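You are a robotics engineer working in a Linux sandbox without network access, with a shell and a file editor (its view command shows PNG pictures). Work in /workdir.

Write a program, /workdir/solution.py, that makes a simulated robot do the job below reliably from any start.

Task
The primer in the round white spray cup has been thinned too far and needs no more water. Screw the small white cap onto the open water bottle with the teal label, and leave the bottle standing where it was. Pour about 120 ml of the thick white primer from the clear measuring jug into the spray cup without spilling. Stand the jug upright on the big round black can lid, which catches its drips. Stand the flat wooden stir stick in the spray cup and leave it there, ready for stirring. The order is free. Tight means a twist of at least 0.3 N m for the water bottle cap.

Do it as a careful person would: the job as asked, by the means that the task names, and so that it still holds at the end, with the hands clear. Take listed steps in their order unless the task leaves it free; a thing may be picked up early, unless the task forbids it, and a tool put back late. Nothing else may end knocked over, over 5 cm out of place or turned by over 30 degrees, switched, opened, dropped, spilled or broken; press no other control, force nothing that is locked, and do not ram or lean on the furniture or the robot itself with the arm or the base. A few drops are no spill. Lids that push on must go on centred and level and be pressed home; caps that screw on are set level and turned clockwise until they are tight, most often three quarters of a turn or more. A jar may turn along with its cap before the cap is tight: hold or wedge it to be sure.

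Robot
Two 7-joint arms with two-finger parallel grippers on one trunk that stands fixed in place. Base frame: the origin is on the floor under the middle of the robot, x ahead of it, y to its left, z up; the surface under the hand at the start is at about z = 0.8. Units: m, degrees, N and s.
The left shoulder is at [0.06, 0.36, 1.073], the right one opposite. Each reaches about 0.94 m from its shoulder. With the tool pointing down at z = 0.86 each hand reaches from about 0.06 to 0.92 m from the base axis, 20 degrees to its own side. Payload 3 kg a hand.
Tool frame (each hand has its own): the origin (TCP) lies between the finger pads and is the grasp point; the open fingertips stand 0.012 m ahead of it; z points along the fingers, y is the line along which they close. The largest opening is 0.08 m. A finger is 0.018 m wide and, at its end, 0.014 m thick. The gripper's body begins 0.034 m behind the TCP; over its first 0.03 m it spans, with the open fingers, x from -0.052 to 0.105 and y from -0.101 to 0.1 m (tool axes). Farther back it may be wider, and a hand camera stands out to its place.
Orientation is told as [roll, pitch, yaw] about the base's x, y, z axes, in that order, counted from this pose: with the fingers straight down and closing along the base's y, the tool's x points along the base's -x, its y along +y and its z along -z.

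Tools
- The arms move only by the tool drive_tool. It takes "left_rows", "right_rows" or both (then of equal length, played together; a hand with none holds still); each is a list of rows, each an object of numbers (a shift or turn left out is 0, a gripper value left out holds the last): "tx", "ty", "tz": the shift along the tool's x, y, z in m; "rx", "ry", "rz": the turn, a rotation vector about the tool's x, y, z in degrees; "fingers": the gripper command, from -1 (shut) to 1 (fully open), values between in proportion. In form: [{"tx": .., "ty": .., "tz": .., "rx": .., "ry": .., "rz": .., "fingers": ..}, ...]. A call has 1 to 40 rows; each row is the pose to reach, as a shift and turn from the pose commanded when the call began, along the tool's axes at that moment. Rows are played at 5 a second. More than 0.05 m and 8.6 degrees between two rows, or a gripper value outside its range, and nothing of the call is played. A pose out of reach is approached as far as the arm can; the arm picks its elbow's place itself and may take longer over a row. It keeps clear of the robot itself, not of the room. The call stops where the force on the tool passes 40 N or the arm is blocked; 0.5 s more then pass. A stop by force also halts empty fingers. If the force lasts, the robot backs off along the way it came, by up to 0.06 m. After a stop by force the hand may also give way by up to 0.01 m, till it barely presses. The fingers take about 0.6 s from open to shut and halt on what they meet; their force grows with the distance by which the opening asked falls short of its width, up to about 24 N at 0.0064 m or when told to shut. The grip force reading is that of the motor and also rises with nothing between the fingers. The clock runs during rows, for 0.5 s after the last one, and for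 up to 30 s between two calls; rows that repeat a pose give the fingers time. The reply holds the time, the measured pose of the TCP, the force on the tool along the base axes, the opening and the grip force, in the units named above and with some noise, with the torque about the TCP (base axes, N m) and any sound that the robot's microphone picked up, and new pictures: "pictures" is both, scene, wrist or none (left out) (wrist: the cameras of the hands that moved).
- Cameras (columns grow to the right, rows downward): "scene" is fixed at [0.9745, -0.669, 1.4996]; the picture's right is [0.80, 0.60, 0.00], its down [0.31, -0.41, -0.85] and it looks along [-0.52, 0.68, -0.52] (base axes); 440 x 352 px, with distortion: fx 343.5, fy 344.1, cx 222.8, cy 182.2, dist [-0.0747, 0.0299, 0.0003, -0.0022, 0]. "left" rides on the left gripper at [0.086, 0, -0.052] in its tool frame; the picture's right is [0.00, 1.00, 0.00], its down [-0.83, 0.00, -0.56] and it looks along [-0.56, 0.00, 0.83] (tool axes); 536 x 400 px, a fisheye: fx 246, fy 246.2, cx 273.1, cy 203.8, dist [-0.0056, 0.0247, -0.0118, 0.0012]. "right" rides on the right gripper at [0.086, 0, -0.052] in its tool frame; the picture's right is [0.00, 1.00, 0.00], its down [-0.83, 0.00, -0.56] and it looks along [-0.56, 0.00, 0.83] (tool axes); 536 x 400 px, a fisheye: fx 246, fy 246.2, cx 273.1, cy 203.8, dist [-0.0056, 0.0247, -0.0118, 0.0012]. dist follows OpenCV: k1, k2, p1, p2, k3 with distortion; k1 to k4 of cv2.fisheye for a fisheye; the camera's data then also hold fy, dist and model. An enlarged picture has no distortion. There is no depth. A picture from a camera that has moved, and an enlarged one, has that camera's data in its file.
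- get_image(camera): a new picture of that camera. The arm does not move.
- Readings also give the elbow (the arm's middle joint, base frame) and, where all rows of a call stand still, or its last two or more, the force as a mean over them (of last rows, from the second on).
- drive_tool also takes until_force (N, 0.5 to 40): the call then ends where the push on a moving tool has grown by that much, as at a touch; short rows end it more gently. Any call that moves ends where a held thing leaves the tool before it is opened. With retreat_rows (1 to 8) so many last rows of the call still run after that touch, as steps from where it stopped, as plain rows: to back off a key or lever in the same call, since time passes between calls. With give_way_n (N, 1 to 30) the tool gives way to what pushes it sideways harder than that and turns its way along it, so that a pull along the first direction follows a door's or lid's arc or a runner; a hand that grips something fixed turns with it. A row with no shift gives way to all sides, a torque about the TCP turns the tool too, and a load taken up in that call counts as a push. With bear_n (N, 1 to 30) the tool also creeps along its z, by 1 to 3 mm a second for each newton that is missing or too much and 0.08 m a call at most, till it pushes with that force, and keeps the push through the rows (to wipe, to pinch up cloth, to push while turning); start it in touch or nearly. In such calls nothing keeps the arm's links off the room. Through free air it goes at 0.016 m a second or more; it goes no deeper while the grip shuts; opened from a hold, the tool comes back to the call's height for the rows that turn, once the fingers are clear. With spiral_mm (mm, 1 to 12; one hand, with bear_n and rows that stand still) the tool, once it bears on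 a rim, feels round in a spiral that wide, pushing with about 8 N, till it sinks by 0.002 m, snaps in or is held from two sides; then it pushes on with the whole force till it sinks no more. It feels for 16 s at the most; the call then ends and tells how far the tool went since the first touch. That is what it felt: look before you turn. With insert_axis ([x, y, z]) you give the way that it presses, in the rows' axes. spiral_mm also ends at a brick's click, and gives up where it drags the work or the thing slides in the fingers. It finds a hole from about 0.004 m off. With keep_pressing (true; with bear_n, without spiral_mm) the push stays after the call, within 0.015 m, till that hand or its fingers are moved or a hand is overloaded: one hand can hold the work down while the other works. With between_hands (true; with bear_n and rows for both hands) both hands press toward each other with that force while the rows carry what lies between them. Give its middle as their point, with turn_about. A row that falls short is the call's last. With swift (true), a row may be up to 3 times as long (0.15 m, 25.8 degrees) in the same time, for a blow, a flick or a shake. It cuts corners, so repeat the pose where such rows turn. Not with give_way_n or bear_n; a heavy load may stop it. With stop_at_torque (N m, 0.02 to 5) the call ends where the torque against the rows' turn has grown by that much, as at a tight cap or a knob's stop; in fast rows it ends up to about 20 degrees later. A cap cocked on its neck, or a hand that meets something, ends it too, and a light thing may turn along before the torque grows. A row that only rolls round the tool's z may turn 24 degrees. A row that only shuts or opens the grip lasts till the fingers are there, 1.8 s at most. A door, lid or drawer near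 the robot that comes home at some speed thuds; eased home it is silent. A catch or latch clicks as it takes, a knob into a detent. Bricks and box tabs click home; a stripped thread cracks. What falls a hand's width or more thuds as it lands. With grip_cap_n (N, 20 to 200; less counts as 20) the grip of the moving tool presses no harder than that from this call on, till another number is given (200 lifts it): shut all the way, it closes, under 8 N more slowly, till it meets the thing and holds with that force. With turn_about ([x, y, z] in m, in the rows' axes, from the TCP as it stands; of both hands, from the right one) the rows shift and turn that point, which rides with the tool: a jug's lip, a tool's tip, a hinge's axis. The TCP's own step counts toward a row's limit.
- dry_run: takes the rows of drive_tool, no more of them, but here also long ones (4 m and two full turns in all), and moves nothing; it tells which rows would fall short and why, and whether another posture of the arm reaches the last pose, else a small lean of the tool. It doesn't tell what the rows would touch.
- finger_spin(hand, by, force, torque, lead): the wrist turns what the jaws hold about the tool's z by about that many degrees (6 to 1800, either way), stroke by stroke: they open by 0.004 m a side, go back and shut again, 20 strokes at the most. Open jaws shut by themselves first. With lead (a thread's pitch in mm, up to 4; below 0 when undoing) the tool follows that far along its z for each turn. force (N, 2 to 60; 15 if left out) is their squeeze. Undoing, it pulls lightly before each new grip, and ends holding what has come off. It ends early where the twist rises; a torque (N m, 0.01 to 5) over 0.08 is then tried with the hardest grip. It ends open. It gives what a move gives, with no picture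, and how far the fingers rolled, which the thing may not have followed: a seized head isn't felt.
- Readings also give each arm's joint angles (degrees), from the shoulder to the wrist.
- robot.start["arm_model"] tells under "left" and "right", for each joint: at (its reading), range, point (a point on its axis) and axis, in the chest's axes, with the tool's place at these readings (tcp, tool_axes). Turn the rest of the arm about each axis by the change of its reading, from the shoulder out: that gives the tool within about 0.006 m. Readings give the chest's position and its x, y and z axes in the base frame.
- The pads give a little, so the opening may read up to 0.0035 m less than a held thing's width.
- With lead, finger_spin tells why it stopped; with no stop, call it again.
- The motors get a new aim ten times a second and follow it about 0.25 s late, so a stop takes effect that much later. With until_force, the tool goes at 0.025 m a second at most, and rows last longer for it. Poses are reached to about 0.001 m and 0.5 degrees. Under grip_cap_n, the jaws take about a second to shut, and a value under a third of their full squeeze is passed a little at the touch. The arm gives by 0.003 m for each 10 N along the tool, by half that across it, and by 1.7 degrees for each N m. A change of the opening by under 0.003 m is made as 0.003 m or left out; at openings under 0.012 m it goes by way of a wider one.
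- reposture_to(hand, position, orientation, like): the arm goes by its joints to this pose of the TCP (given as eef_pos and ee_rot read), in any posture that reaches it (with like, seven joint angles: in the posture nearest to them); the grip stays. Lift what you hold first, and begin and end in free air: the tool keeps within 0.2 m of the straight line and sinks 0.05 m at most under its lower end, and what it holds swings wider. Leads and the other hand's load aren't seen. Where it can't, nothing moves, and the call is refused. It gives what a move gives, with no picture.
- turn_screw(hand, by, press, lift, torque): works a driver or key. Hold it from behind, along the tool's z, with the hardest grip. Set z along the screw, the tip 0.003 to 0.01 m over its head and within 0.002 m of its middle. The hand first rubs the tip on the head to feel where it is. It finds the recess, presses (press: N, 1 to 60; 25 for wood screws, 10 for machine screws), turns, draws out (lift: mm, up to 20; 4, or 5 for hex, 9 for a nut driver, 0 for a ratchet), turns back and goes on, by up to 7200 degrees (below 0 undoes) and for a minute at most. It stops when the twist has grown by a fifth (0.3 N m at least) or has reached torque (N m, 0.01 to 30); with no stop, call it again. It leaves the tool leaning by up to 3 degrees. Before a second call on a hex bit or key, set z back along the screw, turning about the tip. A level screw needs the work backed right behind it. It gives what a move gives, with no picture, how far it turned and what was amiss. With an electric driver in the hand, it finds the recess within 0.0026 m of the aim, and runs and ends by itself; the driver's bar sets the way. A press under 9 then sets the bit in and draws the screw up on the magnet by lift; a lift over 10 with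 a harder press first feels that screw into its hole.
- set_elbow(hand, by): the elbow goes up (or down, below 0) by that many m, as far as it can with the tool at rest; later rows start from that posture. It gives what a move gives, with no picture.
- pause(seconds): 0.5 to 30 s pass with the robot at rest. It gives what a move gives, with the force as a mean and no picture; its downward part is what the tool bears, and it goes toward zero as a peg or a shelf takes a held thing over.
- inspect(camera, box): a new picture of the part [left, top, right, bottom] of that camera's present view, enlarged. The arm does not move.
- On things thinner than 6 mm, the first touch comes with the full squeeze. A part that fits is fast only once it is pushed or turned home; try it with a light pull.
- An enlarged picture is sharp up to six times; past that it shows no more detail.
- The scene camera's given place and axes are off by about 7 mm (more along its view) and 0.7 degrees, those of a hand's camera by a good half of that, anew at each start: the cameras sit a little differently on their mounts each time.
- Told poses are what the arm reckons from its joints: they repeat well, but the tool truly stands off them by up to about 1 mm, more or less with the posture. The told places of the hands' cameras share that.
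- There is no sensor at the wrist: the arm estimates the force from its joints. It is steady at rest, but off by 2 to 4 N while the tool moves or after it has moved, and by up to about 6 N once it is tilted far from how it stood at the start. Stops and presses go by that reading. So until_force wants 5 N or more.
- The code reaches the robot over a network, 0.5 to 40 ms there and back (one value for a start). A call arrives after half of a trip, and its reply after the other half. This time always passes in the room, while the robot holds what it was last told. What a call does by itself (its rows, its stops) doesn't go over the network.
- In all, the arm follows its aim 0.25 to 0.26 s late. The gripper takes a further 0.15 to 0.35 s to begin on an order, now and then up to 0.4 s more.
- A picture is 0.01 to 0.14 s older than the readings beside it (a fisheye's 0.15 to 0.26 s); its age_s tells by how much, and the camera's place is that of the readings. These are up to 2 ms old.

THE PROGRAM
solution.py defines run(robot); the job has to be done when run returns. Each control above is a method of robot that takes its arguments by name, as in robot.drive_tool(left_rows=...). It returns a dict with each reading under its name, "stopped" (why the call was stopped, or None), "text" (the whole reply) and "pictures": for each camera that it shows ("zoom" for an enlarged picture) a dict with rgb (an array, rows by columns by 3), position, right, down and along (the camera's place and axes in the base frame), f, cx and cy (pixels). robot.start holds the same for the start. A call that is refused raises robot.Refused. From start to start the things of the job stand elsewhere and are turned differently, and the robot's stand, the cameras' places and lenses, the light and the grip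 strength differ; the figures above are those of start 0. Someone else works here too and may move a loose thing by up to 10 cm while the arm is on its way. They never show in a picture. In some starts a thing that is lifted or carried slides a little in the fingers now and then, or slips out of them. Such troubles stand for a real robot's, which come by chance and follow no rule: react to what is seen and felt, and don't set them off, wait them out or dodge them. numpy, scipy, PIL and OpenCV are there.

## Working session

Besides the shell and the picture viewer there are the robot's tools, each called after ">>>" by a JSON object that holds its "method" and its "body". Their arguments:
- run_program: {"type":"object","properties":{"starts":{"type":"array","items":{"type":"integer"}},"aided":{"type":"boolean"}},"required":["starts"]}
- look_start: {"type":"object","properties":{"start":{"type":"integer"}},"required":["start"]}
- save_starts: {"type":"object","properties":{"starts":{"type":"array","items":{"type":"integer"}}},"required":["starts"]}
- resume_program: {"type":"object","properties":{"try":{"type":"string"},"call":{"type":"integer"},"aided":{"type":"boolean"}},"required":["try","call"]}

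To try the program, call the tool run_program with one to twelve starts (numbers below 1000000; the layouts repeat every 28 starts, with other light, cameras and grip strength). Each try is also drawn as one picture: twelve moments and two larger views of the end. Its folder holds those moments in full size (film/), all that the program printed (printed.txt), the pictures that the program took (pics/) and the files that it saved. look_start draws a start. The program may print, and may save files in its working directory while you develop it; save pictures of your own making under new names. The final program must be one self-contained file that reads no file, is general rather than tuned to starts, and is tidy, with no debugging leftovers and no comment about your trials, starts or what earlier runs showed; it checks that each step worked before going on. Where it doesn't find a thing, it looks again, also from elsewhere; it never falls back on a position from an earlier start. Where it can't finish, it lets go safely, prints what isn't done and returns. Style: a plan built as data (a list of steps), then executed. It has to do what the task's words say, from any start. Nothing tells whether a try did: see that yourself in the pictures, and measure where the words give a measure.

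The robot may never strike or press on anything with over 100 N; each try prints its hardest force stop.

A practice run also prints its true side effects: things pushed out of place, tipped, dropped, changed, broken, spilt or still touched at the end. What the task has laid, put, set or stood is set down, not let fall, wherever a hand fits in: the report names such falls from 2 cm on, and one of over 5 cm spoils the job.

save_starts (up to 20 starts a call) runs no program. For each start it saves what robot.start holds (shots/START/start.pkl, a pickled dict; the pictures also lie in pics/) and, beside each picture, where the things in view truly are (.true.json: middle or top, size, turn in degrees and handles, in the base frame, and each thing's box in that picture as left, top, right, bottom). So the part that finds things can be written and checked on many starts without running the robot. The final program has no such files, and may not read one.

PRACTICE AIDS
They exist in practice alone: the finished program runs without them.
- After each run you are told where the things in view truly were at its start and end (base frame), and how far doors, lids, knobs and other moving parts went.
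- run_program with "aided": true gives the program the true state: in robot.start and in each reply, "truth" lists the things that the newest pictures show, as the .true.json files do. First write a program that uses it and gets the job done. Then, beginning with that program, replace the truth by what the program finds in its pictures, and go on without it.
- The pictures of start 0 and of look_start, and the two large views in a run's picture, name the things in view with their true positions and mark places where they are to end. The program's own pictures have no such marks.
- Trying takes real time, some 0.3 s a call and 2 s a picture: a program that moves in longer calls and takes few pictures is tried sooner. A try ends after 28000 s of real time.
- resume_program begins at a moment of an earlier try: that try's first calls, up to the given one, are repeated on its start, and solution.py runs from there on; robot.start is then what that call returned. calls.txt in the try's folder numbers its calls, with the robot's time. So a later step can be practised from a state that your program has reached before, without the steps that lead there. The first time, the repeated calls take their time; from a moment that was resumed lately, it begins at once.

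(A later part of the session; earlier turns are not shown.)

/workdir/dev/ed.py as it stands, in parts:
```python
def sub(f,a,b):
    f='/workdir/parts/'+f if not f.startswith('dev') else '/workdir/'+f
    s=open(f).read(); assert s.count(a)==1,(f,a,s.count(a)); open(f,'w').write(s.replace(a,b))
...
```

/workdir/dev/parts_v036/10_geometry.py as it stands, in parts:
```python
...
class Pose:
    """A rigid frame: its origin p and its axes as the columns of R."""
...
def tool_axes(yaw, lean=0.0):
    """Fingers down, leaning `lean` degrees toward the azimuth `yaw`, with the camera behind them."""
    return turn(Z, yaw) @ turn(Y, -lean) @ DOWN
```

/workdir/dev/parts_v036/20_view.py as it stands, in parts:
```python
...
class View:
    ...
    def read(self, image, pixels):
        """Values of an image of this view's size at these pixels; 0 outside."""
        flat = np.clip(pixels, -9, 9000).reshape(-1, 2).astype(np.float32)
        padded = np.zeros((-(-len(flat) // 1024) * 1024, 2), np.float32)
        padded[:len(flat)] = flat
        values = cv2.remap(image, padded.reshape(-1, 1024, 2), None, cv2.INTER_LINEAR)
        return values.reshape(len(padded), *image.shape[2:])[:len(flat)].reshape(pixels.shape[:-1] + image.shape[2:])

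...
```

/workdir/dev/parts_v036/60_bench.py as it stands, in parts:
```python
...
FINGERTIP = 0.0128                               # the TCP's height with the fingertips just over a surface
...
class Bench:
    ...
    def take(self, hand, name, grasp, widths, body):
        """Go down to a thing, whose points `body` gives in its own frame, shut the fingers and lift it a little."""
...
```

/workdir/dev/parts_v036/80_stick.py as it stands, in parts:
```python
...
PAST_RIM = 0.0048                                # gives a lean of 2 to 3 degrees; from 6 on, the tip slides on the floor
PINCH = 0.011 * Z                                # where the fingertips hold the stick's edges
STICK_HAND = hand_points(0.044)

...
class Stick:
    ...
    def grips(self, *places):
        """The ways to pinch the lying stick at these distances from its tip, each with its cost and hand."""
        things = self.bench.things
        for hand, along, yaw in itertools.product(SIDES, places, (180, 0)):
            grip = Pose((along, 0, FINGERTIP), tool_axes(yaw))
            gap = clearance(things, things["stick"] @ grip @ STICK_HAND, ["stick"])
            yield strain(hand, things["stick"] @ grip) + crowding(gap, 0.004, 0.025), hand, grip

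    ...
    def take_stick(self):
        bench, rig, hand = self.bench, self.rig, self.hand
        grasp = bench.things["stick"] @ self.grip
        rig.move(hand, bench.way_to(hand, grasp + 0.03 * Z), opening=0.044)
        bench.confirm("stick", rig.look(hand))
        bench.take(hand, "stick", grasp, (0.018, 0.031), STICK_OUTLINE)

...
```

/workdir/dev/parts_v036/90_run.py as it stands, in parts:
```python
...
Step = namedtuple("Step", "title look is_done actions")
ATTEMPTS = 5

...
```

```bash
cd /workdir && cp dev/solution_clean_037.py solution.py && cat parts/45_liquid.py parts/70_primer.py
```

```text
# ----------------------------------------------------------------------------- primer in the jug

JUG_FLOOR = 0.005
CREST = (0.0546, 0.131)                          # the radius and height at which the primer runs over into the spout
SCALE_MIDDLE = np.array([0, 0.056, 0.09])


def millilitres(level):
    """What the upright jug holds up to this height."""
    low, high = bore(JUG_FLOOR), bore(level)
    return 1e6 * math.pi * (level - JUG_FLOOR) * (low * low + low * high + high * high) / 3


def kept_at(tilt):
    """What stays in the jug (ml) when it is tilted this far toward its spout."""
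    heights = np.linspace(JUG_FLOOR, CREST[1], 300)
    radius = bore(heights)
    shore = np.clip((CREST[0] - (CREST[1] - heights) / math.tan(math.radians(tilt))) / radius, -1, 1)
    wet = radius ** 2 * (np.arccos(shore) - shore * np.sqrt(1 - shore ** 2))
    return 1e6 * wet.mean() * (CREST[1] - JUG_FLOOR)


def tilt_keeping(volume):
    tilts = np.arange(88.0, 20.0, -0.5)
    return float(np.interp(volume, [kept_at(tilt) for tilt in tilts], tilts))


def scale_marks():
    """Points on the red lines and figures of the jug's scale."""
    ink, levels = np.zeros((725, 250), np.uint8), np.linspace(0, JUG_TOP, 725)       # a column is 0.2 degrees wide
    for volume in range(125, 1001, 125):
        row = len(ink) - int(np.searchsorted(millilitres(levels), volume))
        cv2.line(ink, (3, row), (50 if volume % 250 else 89, row), 1, 3)
        if volume % 250 == 0:
            text, size = ("1000 ml", 0.89) if volume == 1000 else (str(volume), 1.19)
            cv2.putText(ink, text, (99, row + round(10 * size)), cv2.FONT_HERSHEY_SIMPLEX, size, 1, 2)
    rows, columns = np.argwhere(ink)[::3].T
    heights = levels[-rows, None]
    return (bore(heights) + 0.002) * heading(68.3 + 0.2 * columns) + heights * Z


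SCALE_MARKS = scale_marks()


def fit_scale(view, guess):
    """The jug's pose near `guess`, by the marks of its scale, and the share of them that show there."""
    redness = np.clip(view.tones(2) @ (1, -2, 1), 0, 0.6) * view.clear
    pixel = view.focal[0] / np.linalg.norm(guess @ SCALE_MIDDLE - view.pose.p)

    def placed(step):
        return guess @ Pose(SCALE_MIDDLE).nudged(step) @ Pose(-SCALE_MIDDLE)

    def strokes(width):
        image = blur(redness, width * pixel) - blur(redness, (2 * width + 0.001) * pixel)
        return lambda step: 100 * view.read(image, view.project(placed(step) @ SCALE_MARKS))

    coarse = strokes(0.0015)
    slips = itertools.product(np.arange(-0.012, 0.013, 0.003), [0], np.arange(-0.021, 0.006, 0.002), [0],
                              np.radians(range(-8, 9, 4)), [0])
    step = max(slips, key=lambda slip: coarse(slip).mean())
    for width in (0.0015, 0.0007, 0.0003, 0.0003):
        ink = strokes(width)
        step, _ = climb(lambda step: ink(step).mean(), step, width * np.repeat((1, 15), 3))
    return placed(step), np.mean(ink(step) > 1.5)


# ----------------------------------------------------------------------------- pouring the primer

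PORTION, PORTION_SLACK = 120.0, 12.0             # ml
LID_TOP = BENCH + 0.0088


def jug_grip(around, lean, flipped):
    """The tool in the jug's frame when it pinches the wall `around` degrees from the handle."""
    out, height = heading(180 + around), JUG_TOP - (0.028 - 0.00035 * abs(lean))
    z = unit(-Z - 0.066 * out)
    y = unit(out - z * (out @ z)) * (-1 if flipped else 1)
    z = turn(y, lean) @ z
    return Pose((bore(height) + 0.001) * out + height * Z, np.column_stack([np.cross(y, z), y, z]))


def pouring(cup, way, tilt, above=0.022):
    """The jug with its spout over the cup's mouth, pointing along the azimuth `way`."""
    spout = Pose(at(cup.p, CUP_TOP + above) + 0.002 * heading(way), turn(Z, way) @ turn(Y, tilt))
    return spout @ Pose((-SPOUT_TIP, 0, -JUG_TOP))


def approach(hand, cup, way):
    """The tilted jug high over the cup, drawn back toward the shoulder to spare the arm's reach."""
    return pouring(cup, way, 45, 0.19) + 0.06 * heading(azimuth(shoulder(hand) - cup.p))


def hanging(jug, tilt):
    """The jug a little above this place; the more it is tilted, the less its weight pries at the fingers."""
    return jug @ Pose((0.05, 0, 0.03), turn(Y, tilt)) @ Pose(-0.05 * X)


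class Primer:
    """Pours by the jug's tilt, measures by the level left in it, and stands the jug on the lid."""

    def __init__(self, bench):
        self.bench, self.rig = bench, bench.rig
        self.hand = self.grip = self.way = None
        self.full = self.left = self.keep = None         # ml in the jug at first, now, and once the portion is out
        self.pours, self.spout_is_clear = 0, False

    def is_poured(self):
        return self.full is not None and self.full - self.left > PORTION - PORTION_SLACK

    def is_on_lid(self):
        things = self.bench.things
        return "jug" in things and "lid" in things and apart(things["jug"].p, things["lid"].p) < 0.02

    def gauge(self, hand):
        """Look straight down into the jug for its place and its spout; returns how much it holds."""
        bench, foot = self.bench, self.bench.things["jug"].p
        foot = at(foot, LID_TOP if apart(foot, bench.things["lid"].p) < 0.084 else BENCH)
        bench.park(OTHER[hand])
        bench.hover(hand, foot, 1.17)
        view = self.rig.zoom(hand, foot + 0.13 * Z, 0.098)
        found, level, share = fit_primer(view, Pose(foot))
        expect(share > 0.7 and apart(found, foot) < 0.02, "the jug is not where it was")
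        spout, lead = fit_spout(view, found)
        bench.things["jug"], self.spout_is_clear = Pose(found, turn(Z, spout)), lead > 0.05
        return millilitres(level)

    def examine_jug(self):
        """One camera measures before and after, so that its error cancels; the other helps to set the aim."""
        bench, readings = self.bench, []
        bench.need("jug", "lid")
        hand, foot = nearest_hand(bench.things["lid"].p), bench.things["jug"].p
        if apart(shoulder(hand), foot) > 0.75:
            hand = OTHER[hand]
        elif self.full is None:
            with contextlib.suppress(Trouble):
                readings.append(self.gauge(OTHER[hand]))
        self.left = self.gauge(hand)
        if self.full is None:
            self.full, self.keep = self.left, np.mean([*readings, self.left]) - PORTION
        print(f"the jug holds {self.left:.0f} ml, so {self.full - self.left:.0f} ml have been poured")

    def grips(self, hand):
        """The ways for a hand to take the jug and later stand it on the lid, each with its cost."""
        expect(self.spout_is_clear, "the jug's spout cannot be made out")
        things, fingers = self.bench.things, hand_points(0.03)
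        lid = [Pose(at(things["lid"].p, LID_TOP), turn(Z, yaw)) for yaw in range(0, 360, 30)]
        for around, lean, flipped in itertools.product((26, -26), (0, 12, -12, 22, -22), (False, True)):
            grip = jug_grip(around, lean, flipped)
            grasp = things["jug"] @ grip
            scale_edge_on = abs(unit(grip @ CAMERA - SCALE_MIDDLE)[1]) < 0.3
            cost = (abs(lean) / 60 + 0.8 * scale_edge_on + strain(hand, grasp, grasp + 0.23 * Z)
                    + min(strain(hand, jug @ grip, jug @ grip + 0.22 * Z) for jug in lid)
                    + crowding(clearance(things, grasp @ fingers, ["jug"]), 0.006, 0.03))
            if cost < math.inf:
                yield cost, grip

    def plan_pour(self):
        bench = self.bench
        bench.need("jug", "cup", "lid", "bottle")
        bench.examine_cup()
        bench.park(*SIDES)
        jug, cup, options = bench.things["jug"], bench.things["cup"], []
        for hand in SIDES:
            home = azimuth(shoulder(hand) - cup.p)
            for (cost, grip), way in itertools.product(self.grips(hand), home + np.arange(-90, 91, 15)):
                poses = [approach(hand, cup, way), pouring(cup, way, 45, 0.06), pouring(cup, way, 52), pouring(cup, way, 78)]
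                cost += strain(hand, *(pose @ grip for pose in poses)) + abs(abs(way - home) - 50) / 200
                if cost < math.inf:
                    points = np.concatenate([grip @ HAND_BODY[::3], JUG_BODY[::2]])
                    gap = min(clearance(bench.things, pose @ points, ["jug", "cup"]) for pose in poses)
                    options.append((cost + crowding(gap, 0.015, 0.06), hand, grip, way))

        def way_of(hand, grip, way):
            load = np.concatenate([OPEN_HAND, grip.inverse() @ JUG_BODY])
            return (bench.way_to(hand, jug @ grip) + bench.way_to(hand, approach(hand, cup, way) @ grip, load, jug @ grip)
                    + [pouring(cup, way, 45, 0.06) @ grip] + [pouring(cup, way, tilt) @ grip for tilt in (52, 78)])

        self.hand, self.grip, self.way = bench.choose(options, way_of, "pour")

    def plan_carry(self):
        bench = self.bench
        bench.park(*SIDES)
        jug, options = bench.things["jug"], [(cost, hand, grip) for hand in SIDES for cost, grip in self.grips(hand)]
        self.hand, self.grip = bench.choose(options, lambda hand, grip: bench.way_to(hand, jug @ grip), "the jug")

    def take_jug(self):
        bench, rig, hand = self.bench, self.rig, self.hand
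        grasp = bench.things["jug"] @ self.grip
        rig.move(hand, bench.way_to(hand, grasp + 0.05 * Z), opening=0.028)
        bench.confirm("jug", rig.look(hand))
        bench.take(hand, "jug", grasp, (0.002, 0.009), JUG_BODY)
        self.check_hold()
        rig.move(hand, bench.way_to(hand, grasp)[:1], pace=0.6)
        self.check_hold()

    def seen_grip(self):
        """How the jug now lies in the fingers, by its scale; as it was taken, if the scale cannot be made out."""
        rig, hand = self.rig, self.hand
        guess = rig.tool(hand) @ self.grip.inverse()
        jug, share = fit_scale(rig.zoom(hand, guess @ SCALE_MIDDLE, 0.045), guess)
        return jug.inverse() @ rig.tool(hand) if share > 0.42 else self.grip

    def check_hold(self):
        """Set the jug down again if it has slid so far that the fingers have little of its wall left."""
        if JUG_TOP - self.seen_grip().p[2] < 0.015:
            self.bench.put_down(self.hand)
            raise Trouble("the jug slid in the fingers and was set down again")

    def tip_jug(self):
        """Tilt the jug over the cup just so far that the portion runs out, and wait until it has."""
        bench, rig, hand, grip = self.bench, self.rig, self.hand, self.grip
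        cup = bench.things["cup"]
        keep = self.keep - 7 * max(0, self.pours - 1)        # aim lower where even a second pour fell short
        ready, tilt, high = tilt_keeping(self.left) - 9, tilt_keeping(keep), approach(hand, cup, self.way) @ grip

        def tilted(*tilts, above=0.022):
            return [pouring(cup, self.way, tilt, above) @ grip for tilt in tilts]

        def check_cup():
            view = bench.watch(OTHER[hand], cup.p + 0.06 * Z)
            view.hide(rig.tool(hand) @ grip.inverse() @ JUG_BODY)
            bench.confirm("cup", view)

        rig.move(hand, bench.way_to(hand, high) + tilted(45, above=0.06), pace=0.6)
        check_cup()
        grip = self.seen_grip()
        rig.move(hand, tilted(ready), pace=0.3)
        check_cup()
        try:
            rig.move(hand, tilted(*np.linspace(ready, tilt - 1, 30)[1:]))
            for _ in range(4):                   # the last degree in short steps, since the arm tends to overshoot
                rig.call("pause", seconds=1)
                grip = self.seen_grip()
                if (rig.tool(hand) @ grip.inverse()).R[2, 2] > math.cos(math.radians(tilt - 0.2)):
                    rig.move(hand, tilted(tilt - 0.1), pace=0.07)
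            rig.call("pause", seconds=12)
            self.pours += 1
        finally:
            rig.follow({hand: tilted(ready)}, pace=0.25)
            rig.call("pause", seconds=4)         # the last drips fall into the cup
        rig.move(hand, tilted(45, above=0.06) + [high], pace=0.4, settle=0)

    def stand_jug(self):
        bench, rig, hand, grip = self.bench, self.rig, self.hand, self.grip
        lid, points, options = bench.things["lid"], np.concatenate([grip @ HAND_BODY[::2], JUG_BODY]), []
        for yaw, tilt in itertools.product(range(0, 360, 15), (25, 12, 0)):
            jug = Pose(at(lid.p, LID_TOP), turn(Z, yaw))
            gap = min(clearance(bench.things, pose @ points, ["lid", "stick"]) for pose in (jug, hanging(jug, tilt)))
            above = hanging(jug, tilt) @ grip
            cost = strain(hand, jug @ grip, above, above + 0.19 * Z) + bench.turning(hand, above) + (25 - tilt) / 25
            options.append((cost + crowding(gap, 0.01, 0.06), hand, above, jug))
        _, above, jug = bench.choose(options, lambda hand, above, jug: bench.way_to(hand, above) + [jug @ grip], "the lid")
        rig.move(hand, bench.way_to(hand, above), pace=0.6)
        bench.confirm("lid", bench.watch(OTHER[hand], lid.p))
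        rig.move(hand, [jug @ grip + 0.03 * Z], pace=0.4)
        bench.lower(hand, jug @ grip, 0.004)
        bench.release(hand)
        bench.things["jug"] = jug
```

```bash
cd /workdir && cat dev/t_crest.py dev/t_crest2.py | head -90; sed -n '/^def fit_primer/,/^def fit_stick/p' parts/30_find.py | head -150
```

```text
exec(open('/workdir/dev/load.py').read()); exec('def stages'+open('/workdir/dev/marks.py').read().split('def stages')[1])
def tool_of(r,h): return Pose(r[h+'_eef_pos'],Rotation.from_euler('xyz',r[h+'_ee_rot'],degrees=True).as_matrix()@DOWN)
def reading(v):
    foot,lid=v.things['jug'].p,v.things['lid'].p; foot=at(foot,LID_TOP if apart(foot,lid)<0.084 else BENCH)
    return millilitres(fit_primer(v,Pose(foot))[1])
rows=[]
for run in sorted(sum([glob.glob('runs/%s_*'%b) for b in sys.argv[1:]],[])):
    try:
        D=pickle.load(open(run+'/log.pkl','rb')); L=D['log']; V=runviews(run)
        i=[i for i,c in enumerate(L) if c['name']=='pause' and c['args']['seconds']>=10][0]
        d=[v for v in V if v.n>i and v.held][0]; hand=list(d.held)[0]
    except Exception as e: continue
    jug0=[v for v in V if v.n<i and 'jug' in v.things][-1].things['jug']; grip=jug0.inverse()@Pose(*d.held[hand][1:])
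    if abs(abs(wrap(azimuth(grip.p)-180))-26)>4: continue
    g=tool_of(L[i]['read'],hand)@grip.inverse(); told=np.degrees(np.arccos(g.R[2,2])); seen=np.nan
    z=[v for v in V if v.where.startswith('tip_jug') and v.hand==hand and v.n<=i+2]
    if z:
        f,s=fit_scale(z[-1],z[-1].tool@grip.inverse())
        if s>0.42: seen=np.degrees(np.arccos((tool_of(L[i]['read'],hand)@z[-1].tool.inverse()@f).R[2,2]))
    tops=[v for v in V if v.where.endswith(('examine_jug','more_views','gauge'))]
    nxt=min([k for k,c in enumerate(L) if k>i and c['where'].startswith('take_jug')]+[1e9])
    last=max(v.n for v in tops if v.n<i); prev=max([k for k,c in enumerate(L) if k<last and c['where'].startswith('take_jug')]+[0])
    after=[v for v in tops if i<v.n<nxt]
    if not after or "127" in run and "025" in run: continue
    main=after[0].hand
    b={h:np.mean([reading(v) for v in tops if prev<v.n<i and v.hand==h] or [np.nan]) for h in SIDES}
    rows.append((run[5:],told,seen,b[main],np.nanmean(list(b.values())),reading(after[0]),unit(grip@CAMERA-SCALE_MIDDLE)[1],1000*(JUG_TOP-(f.inverse()@z[-1].tool).p[2]) if seen==seen else np.nan,1000*(JUG_TOP-grip.p[2])))
pickle.dump(rows,open('/tmp/crest.pkl','wb'))
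exec(open('/workdir/dev/load.py').read())
rows=pickle.load(open('/tmp/crest.pkl','rb'))
import warnings; warnings.simplefilter('ignore')
def res(p,use):
    global CREST; CREST=tuple(p[:2]/1000)
    return np.array([(kept_at(r[2] if r[2]==r[2] else r[1]-p[2])-(r[5]+r[4]-r[3]))/(1 if r[2]==r[2] else 2) for r in use])
S=[r for r in rows if r[2]==r[2]]; p0=np.array([*np.multiply(CREST,1000),0.5])
for name,use in(('seen',S),('all',rows)):
    o=optimize.least_squares(lambda p:np.r_[res(p,use),(p[2]-0.5)*3],p0,loss='soft_l1',f_scale=4,diff_step=1e-3); print(name,len(use),o.x,'rms seen',res(o.x,S).std(),res(o.x,S).mean())
p=o.x if len(sys.argv)<2 else p0
for r,e in zip(S,res(p,S)): print(r[0],'told %.2f seen %.2f full %.0f avg %.0f left %.0f face %.2f depth %.1f of %.1f'%r[1:],'poured %.0f resid %+.1f'%(r[3]-r[5],e))
print('unseen resid',np.sort(2*res(p,[r for r in rows if r[2]!=r[2]])).round())
def fit_primer(view, guess):
    """The jug's foot and the primer's height in it, from a view straight down into the jug."""
    def surface(_, p):
        return circle((p[0], p[1], guess.p[2] + p[2]), bore(p[2]), 180)

    def best(starts, spans):
        return max((snap([view], surface, start, (0.02, 0.02, 0.05), spans) for start in starts), key=lambda t: t[1])

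    rough, _ = best([(*guess.p[:2], level) for level in (0.025, 0.05, 0.075)], (24, 12, 6, 3, 2))
    inward = [(0, 0, 0)] + [at(0.001 * heading(way), -0.007) for way in range(0, 360, 60)]
    fit, share = best(rough + inward, (4, 3, 2, 2))       # streaks on the wall can make the surface seem wider
    return at(fit, guess.p[2]), fit[2], share


SPOUT_EDGE = densify([(0.051, -0.0325, JUG_TOP), (0.06, -0.021, JUG_TOP), (0.068, -0.01, JUG_TOP), (SPOUT_TIP, 0, JUG_TOP),
                      (0.068, 0.01, JUG_TOP), (0.06, 0.021, JUG_TOP), (0.051, 0.0325, JUG_TOP)], 0.002)[:-32]
HANDLE_EDGE = densify([(-0.064, 0.0105, 0.134), (-0.09, 0.0105, 0.132), (-0.099, 0, 0.128), (-0.09, -0.0105, 0.132),
                       (-0.064, -0.0105, 0.134)], 0.002)[:-10]


def fit_spout(view, foot):
    """The azimuth of the jug's spout, by the faint edges of spout and handle, and by how much it beats others."""
    yaws = np.arange(0, 360, 1.0)
    frames = Rotation.from_euler("z", yaws[:, None], degrees=True).as_matrix()
    reach = max(1.0, view.focal[0] / 350)
    scores = 0.0
    for edge in (SPOUT_EDGE, HANDLE_EDGE):
        inside, outside, seen, _ = edge_steps(view, foot + np.einsum("aij,nj->ani", frames, edge), reach, closed=False)
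        contrast = np.tanh(np.abs(inside - outside).mean(-1) / 0.07)
        scores = scores + (contrast * seen).sum(-1) / (seen.sum(-1) + 10)
    scores = ndimage.gaussian_filter1d(scores, 1.0, mode="wrap")
    best = yaws[scores.argmax()]
    return best, scores.max() - scores[np.abs(wrap(yaws - best)) > 25].max()


def fit_neck(view, guess, squeeze=X):
    """The bottle's foot, by the dark ring of its open neck seen from above; a grip along `squeeze` makes it oval."""
    def ring(centre, radius, oval, count):
        spokes = circle((0, 0, 0), radius, count)
        return np.asarray(centre)[..., None, :] + spokes * (1 + oval / 2) - 1.5 * oval * np.outer(spokes @ squeeze, squeeze)

    centres = grid(*around(guess.p, 0.013), 0.0005, BOTTLE_TOP).reshape(-1, 3)
    tries = []
    for oval in (0, 0.04, 0.08, 0.12):
        inside, line, outside = (np.log(view.read(view.pale, view.project(ring(centres, r, oval, 24))) + 15)
                                 for r in (0.0104, 0.0121, 0.0138))
        dark = (np.tanh((inside - line) / 0.2) + np.tanh((outside - line) / 0.2)).mean(-1)
        tries.append((dark.max(), (*centres[dark.argmax(), :2], 0.0114, oval)))
    fit, share = snap([view], lambda v, p: ring(at(p, BOTTLE_TOP), p[2], p[3], 90), max(tries)[1],
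                      (0.002, 0.002, 0.0004, 0.04), (8, 6, 4, 2))
    return Pose(at(fit, BENCH)), share


def fit_held_cap(views):
    """The middle of the held cap's outer end in the tool's frame, as seen by that hand's camera."""
    def outline(view, p):
        cap = view.tool @ Pose(p, DOWN)
        return cap @ silhouette(cap.inverse() @ view.pose.p, (0, 0, 0), PROFILES["cap"], 120)

    tries = [snap(views, outline, (0, 0, depth), (0.003, 0.001, 0.003), (20, 10, 5, 3)) for depth in (0.010, 0.013, 0.016, 0.019)]
    return max(tries, key=lambda t: t[1])


def refit(view, name, guess):
    """Where a view shows a thing that is expected at `guess`, and how clearly."""
    if name == "jug":
        foot, _, share = fit_primer(view, guess)
        return Pose(foot), share
    if name == "lid":
        return spot([view], name, around(guess.p, 0.13))
    if name == "cup":                            # from the side, its shaded body may be darker than the cloth behind it
        place, share = snap([view], standing(name, BENCH), guess.p[:2], (0.01, 0.01), (6, 4, 2, 2), 0)
        return Pose(at(place, BENCH)), share
    return fit_stick([view], guess) if name == "stick" else fit_round(view, name, guess)
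```

```bash
cd /workdir && for d in runs/036_start* runs/037_start*; do echo -n "${d##*start}:$(grep 'have been poured' $d/printed.txt | awk '{printf "%s/",$7}') "; done; echo; python dev/t_crest.py 036 && python dev/t_crest2.py x
```

```text
196:0/119/117/ 198:0/124/123/ 200:0/118/117/ 201:0/90/128/126/ 202:0/129/129/ 203:0/120/119/ 206:0/118/116/ 207:0/112/113/ 208:0/-1/119/121/ 214:0/115/115/ 215:0/122/121/ 218:0/125/122/ 219:0/116/115/ 220:0/131/130/ 221:0/119/120/ 222:0/118/116/119/ 223:0/120/120/ 225:0/123/122/ 227:0/122/121/ 232:0/130/132/ 233:0/121/122/ 237:0/136/137/ 238:0/122/125/ 239:0/127/124/ 
seen 10 [ 56.8655 135.7307   0.5   ] rms seen 4.694884857030944 -0.04233615124654762
all 12 [ 56.7401 135.4743   0.6668] rms seen 4.705300484617488 -0.02155715568429457
036_start196 told 64.35 seen 62.72 full 392 avg 395 left 273 face 0.75 depth 17.2 of 20.0 poured 119 resid -1.0
036_start198 told 64.04 seen 64.02 full 375 avg 375 left 251 face 0.64 depth 24.9 of 23.5 poured 124 resid +2.8
036_start200 told 69.68 seen 63.54 full 377 avg 380 left 259 face -0.93 depth 24.0 of 23.8 poured 118 resid +0.0
036_start202 told 66.14 seen 64.98 full 357 avg 357 left 228 face -0.90 depth 30.5 of 28.3 poured 129 resid +10.4
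036_start203 told 66.35 seen 66.21 full 342 avg 339 left 222 face -0.89 depth 30.6 of 27.5 poured 120 resid -0.2
036_start206 told 62.75 seen 62.52 full 395 avg 398 left 277 face 0.51 depth 28.0 of 28.0 poured 118 resid -2.1
036_start207 told 63.03 seen 62.65 full 396 avg 398 left 284 face -0.89 depth 31.2 of 27.9 poured 112 resid -9.9
036_start208 told 66.59 seen 64.97 full 360 avg 360 left 239 face 0.51 depth 28.4 of 27.9 poured 121 resid -0.4
036_start214 told 65.66 seen 65.36 full 355 avg 353 left 240 face -0.89 depth 30.7 of 27.9 poured 115 resid -5.5
036_start215 told 66.38 seen 66.59 full 331 avg 332 left 209 face -0.89 depth 31.7 of 28.5 poured 122 resid +3.2
unseen resid [-24.  11.]
```

```bash
cd /workdir && grep -n "FINGERTIP\|PINCH" parts/*.py | cut -c1-170 && python - <<'E'
exec(open('dev/ed.py').read())
sub('80_stick.py','''PINCH = 0.011 * Z                                # where the fingertips hold the stick's edges
''','''PINCH = 0.0101 * Z                               # where the fingertips hold the stick's edges
PINCH_HEIGHT = 0.012                             # the fingertips rest on the bench, for a full hold on the thin stick
''')
sub('80_stick.py','grip = Pose((along, 0, FINGERTIP), tool_axes(yaw))','grip = Pose((along, 0, PINCH_HEIGHT), tool_axes(yaw))')
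sub('80_stick.py','bench.take(hand, "stick", grasp, (0.018','bench.take(hand, "stick", grasp + -0.001 * Z, (0.018')
sub('90_run.py','ATTEMPTS = 5','ATTEMPTS = 7')
E
dev/build.sh dev/hooks.py; sed -n '/^def fit_held_stick/,/^def spot_stood/p' parts/30_find.py; grep -n "STICK_OUTLINE *=" -A3 parts/*.py
```

```text
parts/60_bench.py:11:FINGERTIP = 0.0128                               # the TCP's height with the fingertips just over a surface
parts/80_stick.py:6:PINCH = 0.011 * Z                                # where the fingertips hold the stick's edges
parts/80_stick.py:16:    pinch = grip @ PINCH
parts/80_stick.py:63:            grip = Pose((along, 0, FINGERTIP), tool_axes(yaw))
def fit_held_stick(view, guess):
    """The held stick in the tool's frame, near `guess`; it pivots easily about the line between the fingers."""
    def placed(p):
        pivot = 0.011 * Z
        return Pose(pivot + p[:3], turn(Y, p[3]) @ turn(Z, p[4])) @ Pose(-pivot) @ guess

    tries = [snap([view], lambda v, p: v.tool @ placed(p) @ STICK_OUTLINE, (0, 0, 0, pitch, 0),
                  (0.004, 0.001, 0.001, 3, 1), (8, 4, 3, 2), 0) for pitch in (0, -3, 3, -7, 7, -12, 12)]
    fit, share = max(tries, key=lambda t: t[1])
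    return placed(fit), share


def leaning_stick(cup, way, lean):
    """The stick standing on the cup's floor and leaning on its rim toward the azimuth `way`."""
    rim = Pose(at(cup.p, CUP_TOP) + RIM_REST * heading(way), turn(Z, way) @ turn(Y, lean - 90))
    return rim @ Pose((CUP_FLOOR - CUP_TOP) / math.cos(math.radians(lean)) * X)


def spot_stood_stick(before, after, cup):
parts/30_find.py:210:STICK_OUTLINE = densify([(x, -w, 0.003) for x, w in STICK_WIDTHS] + [(x, w, 0.003) for x, w in STICK_WIDTHS[::-1]], 0.004)
parts/30_find.py-211-
parts/30_find.py-212-
parts/30_find.py-213-def spot_stick(views, area=WORK_AREA):
```

>>> {"method": "run_program", "body": {"starts": [219,222,223,227,233,239], "aided": true}}

```text
start 219: the program ran to its end; ended at 393 s after 169 calls; force stops 1, the hardest at 40 N; side effects: none; picture: runs/039_start219/film.png
truly, at the start (base frame, m): water bottle middle [0.49, -0.032, 0.899], turned 132.0 degrees; measuring jug middle [0.46, 0.149, 0.872], turned -87.0 degrees; spray cup middle [0.797, 0.135, 0.86], turned -150.0 degrees; primer can lid middle [0.48, 0.38, 0.804], turned -90.0 degrees; stir stick middle [0.37, 0.05, 0.802], turned -90.0 degrees; water bottle cap middle [0.47, -0.15, 0.805], turned -90.0 degrees
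truly, at the end (base frame, m): water bottle middle [0.49, -0.032, 0.899], turned 123.0 degrees; measuring jug middle [0.487, 0.369, 0.881], turned -52.0 degrees; spray cup middle [0.796, 0.136, 0.86], turned -152.0 degrees; primer can lid middle [0.48, 0.38, 0.804], turned -90.0 degrees; stir stick middle [0.827, 0.142, 0.957], turned -169.0 degrees
truly, parts that move: primer can bail turns from 127 (shut) to 0 (open) degrees: 127 at the start, 127 to 127 on the way, 127 at the end
the jug holds 372 ml, so 0 ml have been poured
the jug holds 249 ml, so 124 ml have been poured
the jug holds 249 ml, so 123 ml have been poured
stand the stir stick in the spray cup: the stick no longer shows where it was
done: pour about 120 ml of primer into the spray cup
done: stand the jug on the can lid
done: screw the cap onto the water bottle
done: stand the stir stick in the spray cup
calls 169 clock 393.2 real 1234

start 222: the program ran to its end; ended at 360 s after 146 calls; force stops 0; side effects: none; picture: runs/039_start222/film.png
truly, at the start (base frame, m): water bottle middle [0.426, -0.043, 0.899], turned 24.0 degrees; measuring jug middle [0.46, 0.115, 0.872], turned -90.0 degrees; spray cup middle [0.84, -0.143, 0.86], turned 94.0 degrees; primer can lid middle [0.43, 0.33, 0.804], turned -90.0 degrees; stir stick middle [0.31, -0.184, 0.802], turned -67.0 degrees; paint can key middle [0.834, 0.271, 0.803], turned -51.0 degrees; water bottle cap middle [0.42, -0.2, 0.805], turned -90.0 degrees
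truly, at the end (base frame, m): water bottle middle [0.426, -0.042, 0.899], turned 31.0 degrees; measuring jug middle [0.415, 0.341, 0.881], turned 149.0 degrees; spray cup middle [0.84, -0.145, 0.86], turned 93.0 degrees; primer can lid middle [0.43, 0.33, 0.804], turned -90.0 degrees; stir stick middle [0.867, -0.131, 0.957], turned -149.0 degrees
truly, parts that move: primer can bail turns from 127 (shut) to 0 (open) degrees: 127 at the start, 127 to 127 on the way, 127 at the end
the jug holds 318 ml, so 0 ml have been poured
the jug holds 196 ml, so 122 ml have been poured
the jug holds 197 ml, so 121 ml have been poured
done: pour about 120 ml of primer into the spray cup
done: stand the jug on the can lid
done: screw the cap onto the water bottle
done: stand the stir stick in the spray cup
calls 146 clock 359.7 real 1212

start 223: the program ran to its end; ended at 572 s after 254 calls; force stops 0; side effects: none; picture: runs/039_start223/film.png
truly, at the start (base frame, m): water bottle middle [0.622, -0.174, 0.899], turned -127.0 degrees; measuring jug middle [0.579, 0.048, 0.872], turned 64.0 degrees; spray cup middle [0.829, 0.018, 0.86], turned -117.0 degrees; primer can lid middle [0.58, 0.28, 0.804], turned -90.0 degrees; stir stick middle [0.47, -0.05, 0.802], turned -90.0 degrees
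truly, at the end (base frame, m): water bottle middle [0.622, -0.175, 0.899], turned -125.0 degrees; measuring jug middle [0.589, 0.295, 0.881], turned 20.0 degrees; spray cup middle [0.825, 0.014, 0.86], turned -117.0 degrees; primer can lid middle [0.58, 0.28, 0.804], turned -90.0 degrees; stir stick middle [0.854, 0.018, 0.957], turned -174.0 degrees
truly, parts that move: primer can bail turns from 127 (shut) to 0 (open) degrees: 127 at the start, 127 to 127 on the way, 127 at the end; gun battery latch turns from 0 (shut) to 45 (open) degrees: -0 at the start, -0 to -0 on the way, -0 at the end
the jug holds 344 ml, so 0 ml have been poured
pour about 120 ml of primer into the spray cup: the jug slid in the fingers and was set down again
the jug holds 345 ml, so -1 ml have been poured
the jug holds 220 ml, so 124 ml have been poured
the jug holds 222 ml, so 122 ml have been poured
screw the cap onto the water bottle: the cap has slipped out of the fingers
stand the stir stick in the spray cup: the left hand ended 0.001 m and 0 degrees off its goal: stopped in row 4 (left hand): the held thing left the tool; the commanded pose is now the measured one
done: pour about 120 ml of primer into the spray cup
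done: stand the jug on the can lid
done: screw the cap onto the water bottle
done: stand the stir stick in the spray cup
calls 254 clock 571.8 real 1738

start 227: the program ran to its end; ended at 413 s after 175 calls; force stops 0; side effects: none; picture: runs/039_start227/film.png
truly, at the start (base frame, m): water bottle middle [0.564, -0.047, 0.899], turned 32.0 degrees; measuring jug middle [0.529, 0.119, 0.872], turned 63.0 degrees; spray cup middle [0.766, 0.215, 0.86], turned 98.0 degrees; primer can lid middle [0.53, 0.33, 0.804], turned -90.0 degrees; stir stick middle [0.402, -0.195, 0.802], turned 92.0 degrees; water bottle cap middle [0.52, -0.2, 0.805], turned -90.0 degrees
truly, at the end (base frame, m): water bottle middle [0.565, -0.047, 0.899], turned 26.0 degrees; measuring jug middle [0.538, 0.323, 0.881], turned -68.0 degrees; spray cup middle [0.758, 0.22, 0.86], turned 94.0 degrees; primer can lid middle [0.53, 0.33, 0.804], turned -90.0 degrees; stir stick middle [0.743, 0.246, 0.957], turned -57.0 degrees
truly, parts that move: primer can bail turns from 127 (shut) to 0 (open) degrees: 127 at the start, 127 to 127 on the way, 127 at the end
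the jug holds 366 ml, so 0 ml have been poured
the jug holds 235 ml, so 131 ml have been poured
the jug holds 238 ml, so 128 ml have been poured
stand the stir stick in the spray cup: the left hand ended 0.648 m and 93 degrees off its goal: stopped in row 5 (left hand): the held thing left the tool; the commanded pose is now the measured one
done: pour about 120 ml of primer into the spray cup
done: stand the jug on the can lid
done: screw the cap onto the water bottle
done: stand the stir stick in the spray cup
calls 175 clock 413.4 real 1534

start 233: the program ran to its end; ended at 336 s after 145 calls; force stops 0; side effects: none; picture: runs/039_start233/film.png
truly, at the start (base frame, m): water bottle middle [0.387, -0.363, 0.899], turned -91.0 degrees; measuring jug middle [0.41, 0.065, 0.872], turned -90.0 degrees; spray cup middle [0.729, 0.004, 0.86], turned -80.0 degrees; primer can lid middle [0.38, 0.28, 0.804], turned -90.0 degrees; stir stick middle [0.254, -0.071, 0.802], turned -86.0 degrees
truly, at the end (base frame, m): water bottle middle [0.387, -0.362, 0.9], turned -90.0 degrees; measuring jug middle [0.377, 0.267, 0.881], turned -88.0 degrees; spray cup middle [0.731, 0.005, 0.86], turned -80.0 degrees; primer can lid middle [0.38, 0.28, 0.804], turned -90.0 degrees; stir stick middle [0.763, 0.009, 0.957], turned -174.0 degrees; water bottle cap middle [0.387, -0.362, 0.997], turned 109.0 degrees
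truly, parts that move: primer can bail turns from 127 (shut) to 0 (open) degrees: 127 at the start, 127 to 127 on the way, 127 at the end
the jug holds 315 ml, so 0 ml have been poured
the jug holds 192 ml, so 122 ml have been poured
the jug holds 193 ml, so 121 ml have been poured
done: pour about 120 ml of primer into the spray cup
done: stand the jug on the can lid
done: screw the cap onto the water bottle
done: stand the stir stick in the spray cup
calls 145 clock 335.6 real 1124

start 239: the program ran to its end; ended at 408 s after 170 calls; force stops 0; side effects: none; picture: runs/039_start239/film.png
truly, at the start (base frame, m): water bottle middle [0.367, -0.234, 0.899], turned 145.0 degrees; measuring jug middle [0.47, -0.003, 0.872], turned -106.0 degrees; spray cup middle [0.752, -0.111, 0.86], turned 142.0 degrees; primer can lid middle [0.48, 0.33, 0.804], turned -90.0 degrees; stir stick middle [0.37, 0.0, 0.802], turned -90.0 degrees; water bottle cap middle [0.47, -0.2, 0.805], turned -90.0 degrees
truly, at the end (base frame, m): water bottle middle [0.368, -0.234, 0.899], turned 144.0 degrees; measuring jug middle [0.486, 0.348, 0.881], turned 52.0 degrees; spray cup middle [0.752, -0.115, 0.86], turned 140.0 degrees; primer can lid middle [0.48, 0.33, 0.804], turned -90.0 degrees; stir stick middle [0.784, -0.116, 0.957], turned 178.0 degrees; water bottle cap middle [0.368, -0.234, 0.997], turned 103.0 degrees
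truly, parts that move: primer can bail turns from 127 (shut) to 0 (open) degrees: 127 at the start, 127 to 127 on the way, 127 at the end
the jug holds 338 ml, so 0 ml have been poured
the jug holds 214 ml, so 124 ml have been poured
the jug holds 216 ml, so 123 ml have been poured
done: pour about 120 ml of primer into the spray cup
done: stand the jug on the can lid
done: screw the cap onto the water bottle
done: stand the stir stick in the spray cup
calls 170 clock 407.5 real 1274
```

```bash
cd /workdir && grep -n "STOP" runs/039_start219/log.txt | cut -c1-260; echo; for s in 219 222 223 227 233 239; do echo "== $s"; grep -A1 "take_stick/take " runs/039_start$s/log.txt | grep -v "^--" | sed 's/ q \[.*\]//' | cut -c1-150 | grep -v "^  [~=]" | tail -n +2 | head -5; grep "fit_held_stick" runs/039_start$s/log.txt; grep "inhand stick" runs/039_start$s/log.txt | tail -3 | head -2; done
```

```text
57:53 127s stand_jug/lower l [0.4853 0.3253 0.9293] w 0.0028 F [0.7, -0.7, -2.0] q [-53 -13  60 150  11  38   2] STOP stopped in row 21 (left hand): the force on the tool changed by as much as was asked; the commanded pose now l 
115:96 191s seat_cap/lower r [ 0.4887 -0.0306  1.007 ] w 0.0294 F [-0.7, -1.8, 0.5] q [  8   4  30 125  -2  52 -43] STOP stopped in row 14 (right hand): the force on the tool changed by as much as was asked; the commanded pose now  
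124:102 242s tighten r [ 0.4893 -0.0324  1.0017] w 0.0464 F [0.5, -0.7, 0.4] q [ 13   4  24 125  -2  52   9] STOP the twist at the wrist rose to the torque asked for 
179:150 347s take_stick/take l [0.3988 0.0687 0.8128] w 0.044 F [0.9, 0.5, 0.3] q [-10  22  44 145 -39  24 -22] STOP stopped in row 4 (left hand): the force on the tool passed its limit at 40 N (the readings are from after the  
193:159 372s stand_stick/lower l [0.8197 0.1413 1.049 ] w 0.0268 F [2.0, -4.5, -2.4] q [ -17   42   48  100 -147   65  -50] STOP stopped in row 14 (left hand): the force on the tool changed by as much as was asked; the commanded pose now l 

== 219
150 347s take_stick/take l [0.3988 0.0687 0.8128] w 0.044 F [0.9, 0.5, 0.3] STOP stopped in row 4 (left hand): the force on the tool passed its limit 
151 348s take_stick/take l [0.3988 0.0687 0.8127] w 0.0268 F [0.8, 0.4, 0.3]  
152 350s take_stick/take l [0.3988 0.0682 0.8423] w 0.0268 F [-0.1, -1.3, 0.2]  
  inhand stick [-91  -1  11] t0
  ~ fit_held_stick stand_stick [ 3.6  1.7 -0. ] [ 0.  -0.6 -0. ] 0.73
  inhand stick [-92   1   6] t86
  inhand stick [-92   1   6] t86
== 222
128 317s take_stick/take r [ 0.2578 -0.0612  0.8123] w 0.044 F [0.3, -0.5, 2.7] STOP stopped in row 4 (right hand): the force on the tool changed by a
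129 318s take_stick/take r [ 0.2578 -0.0611  0.8124] w 0.0266 F [0.3, 0.0, 2.2]  
130 320s take_stick/take r [ 0.2578 -0.0608  0.8426] w 0.0266 F [-0.7, -1.1, -0.3]  
  inhand stick [133   1  10] t0
  ~ fit_held_stick stand_stick [1.1 0.  0.1] [ 0.  -0.1 -0.1] 0.88
  inhand stick [133   0   3] t88
  inhand stick [133   0   3] t88
== 223
208 456s take_stick/take l [0.4708 0.0013 0.8121] w 0.044 F [0.0, -0.2, 2.9]  
209 458s take_stick/take l [0.4707 0.0014 0.8122] w 0.0268 F [0.1, -0.4, 4.1]  
210 459s take_stick/take l [0.4704 0.0018 0.8411] w 0.0068 F [-0.1, 0.5, -1.9] STOP stopped in row 4 (left hand): the held thing left the tool; the co
  inhand stick [-51   1  39] t0
235 524s take_stick/take l [0.4709 0.0029 0.8156] w 0.044 F [0.7, 0.2, 1.1]  
  ~ fit_held_stick stand_stick [ 0.3 -0.2  1.2] [ 0.  -0.3 -0.3] 0.87
  inhand stick [-51   0   6] t88
  inhand stick [-52   0   6] t88
== 227
128 302s take_stick/take l [ 0.406  -0.2842  0.8121] w 0.0435 F [0.6, -0.7, 2.9]  
129 304s take_stick/take l [ 0.4063 -0.2842  0.8122] w 0.0269 F [0.7, 0.0, 3.4]  
130 306s take_stick/take l [ 0.4055 -0.2844  0.8412] w 0.0269 F [-0.4, -0.3, 0.4]  
  inhand stick [89  0 10] t0
155 368s take_stick/take l [ 0.407  -0.286   0.8149] w 0.0439 F [0.5, 0.0, -0.1]  
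  ~ fit_held_stick stand_stick [ 1.3 -0.9 -0. ] [ 0.  -0.6 -0.1] 0.95
  inhand stick [91  1 17] t93
  inhand stick [91  1 17] t93
== 233
127 290s take_stick/take l [ 0.2505 -0.0175  0.8126] w 0.0438 F [-2.3, 0.0, 2.3] STOP stopped in row 4 (left hand): the force on the tool changed by a
128 292s take_stick/take l [ 0.2505 -0.0176  0.8126] w 0.0268 F [-2.3, -0.1, 1.8]  
129 294s take_stick/take l [ 0.2503 -0.018   0.8421] w 0.0268 F [-2.2, 1.6, -1.2]  
  inhand stick [-53   0  11] t0
  ~ fit_held_stick stand_stick [ 0.9 -0.8  0.1] [ 0.  -0.3 -0.2] 0.77
  inhand stick [-53  -2  11] t85
  inhand stick [-53  -2  11] t85
== 239
152 364s take_stick/take l [0.3705 0.0544 0.8123] w 0.0438 F [0.7, 0.6, 1.3]  
153 366s take_stick/take l [0.3706 0.054  0.8124] w 0.0267 F [-2.1, -0.1, 6.7]  
154 368s take_stick/take l [0.3703 0.0541 0.8407] w 0.0267 F [0.6, -0.1, -1.4]  
  inhand stick [-54   0  11] t0
  ~ fit_held_stick stand_stick [ 0.3  0.3 -0.1] [-0.  -1.7  0. ] 0.73
  inhand stick [-54   0   9] t85
  inhand stick [-54   0   9] t85
```

```bash
cd /workdir && cp dev/parts_v036/80_stick.py parts/80_stick.py && python - <<'E'
exec(open('dev/ed.py').read())
line='''FINGERTIP = 0.0128                               # the TCP's height with the fingertips just over a surface
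'''
sub('60_bench.py',line,'')
sub('80_stick.py','PINCH = 0.011 * Z ',line+'PINCH = 0.011 * Z ')
E
dev/build.sh && diff dev/solution_clean_037.py solution.py; cp solution.py dev/solution_clean_040.py
```

```text
979d978
< FINGERTIP = 0.0128                               # the TCP's height with the fingertips just over a surface
1708a1708
> FINGERTIP = 0.0128                               # the TCP's height with the fingertips just over a surface
1828c1828
< ATTEMPTS = 5
---
> ATTEMPTS = 7
```

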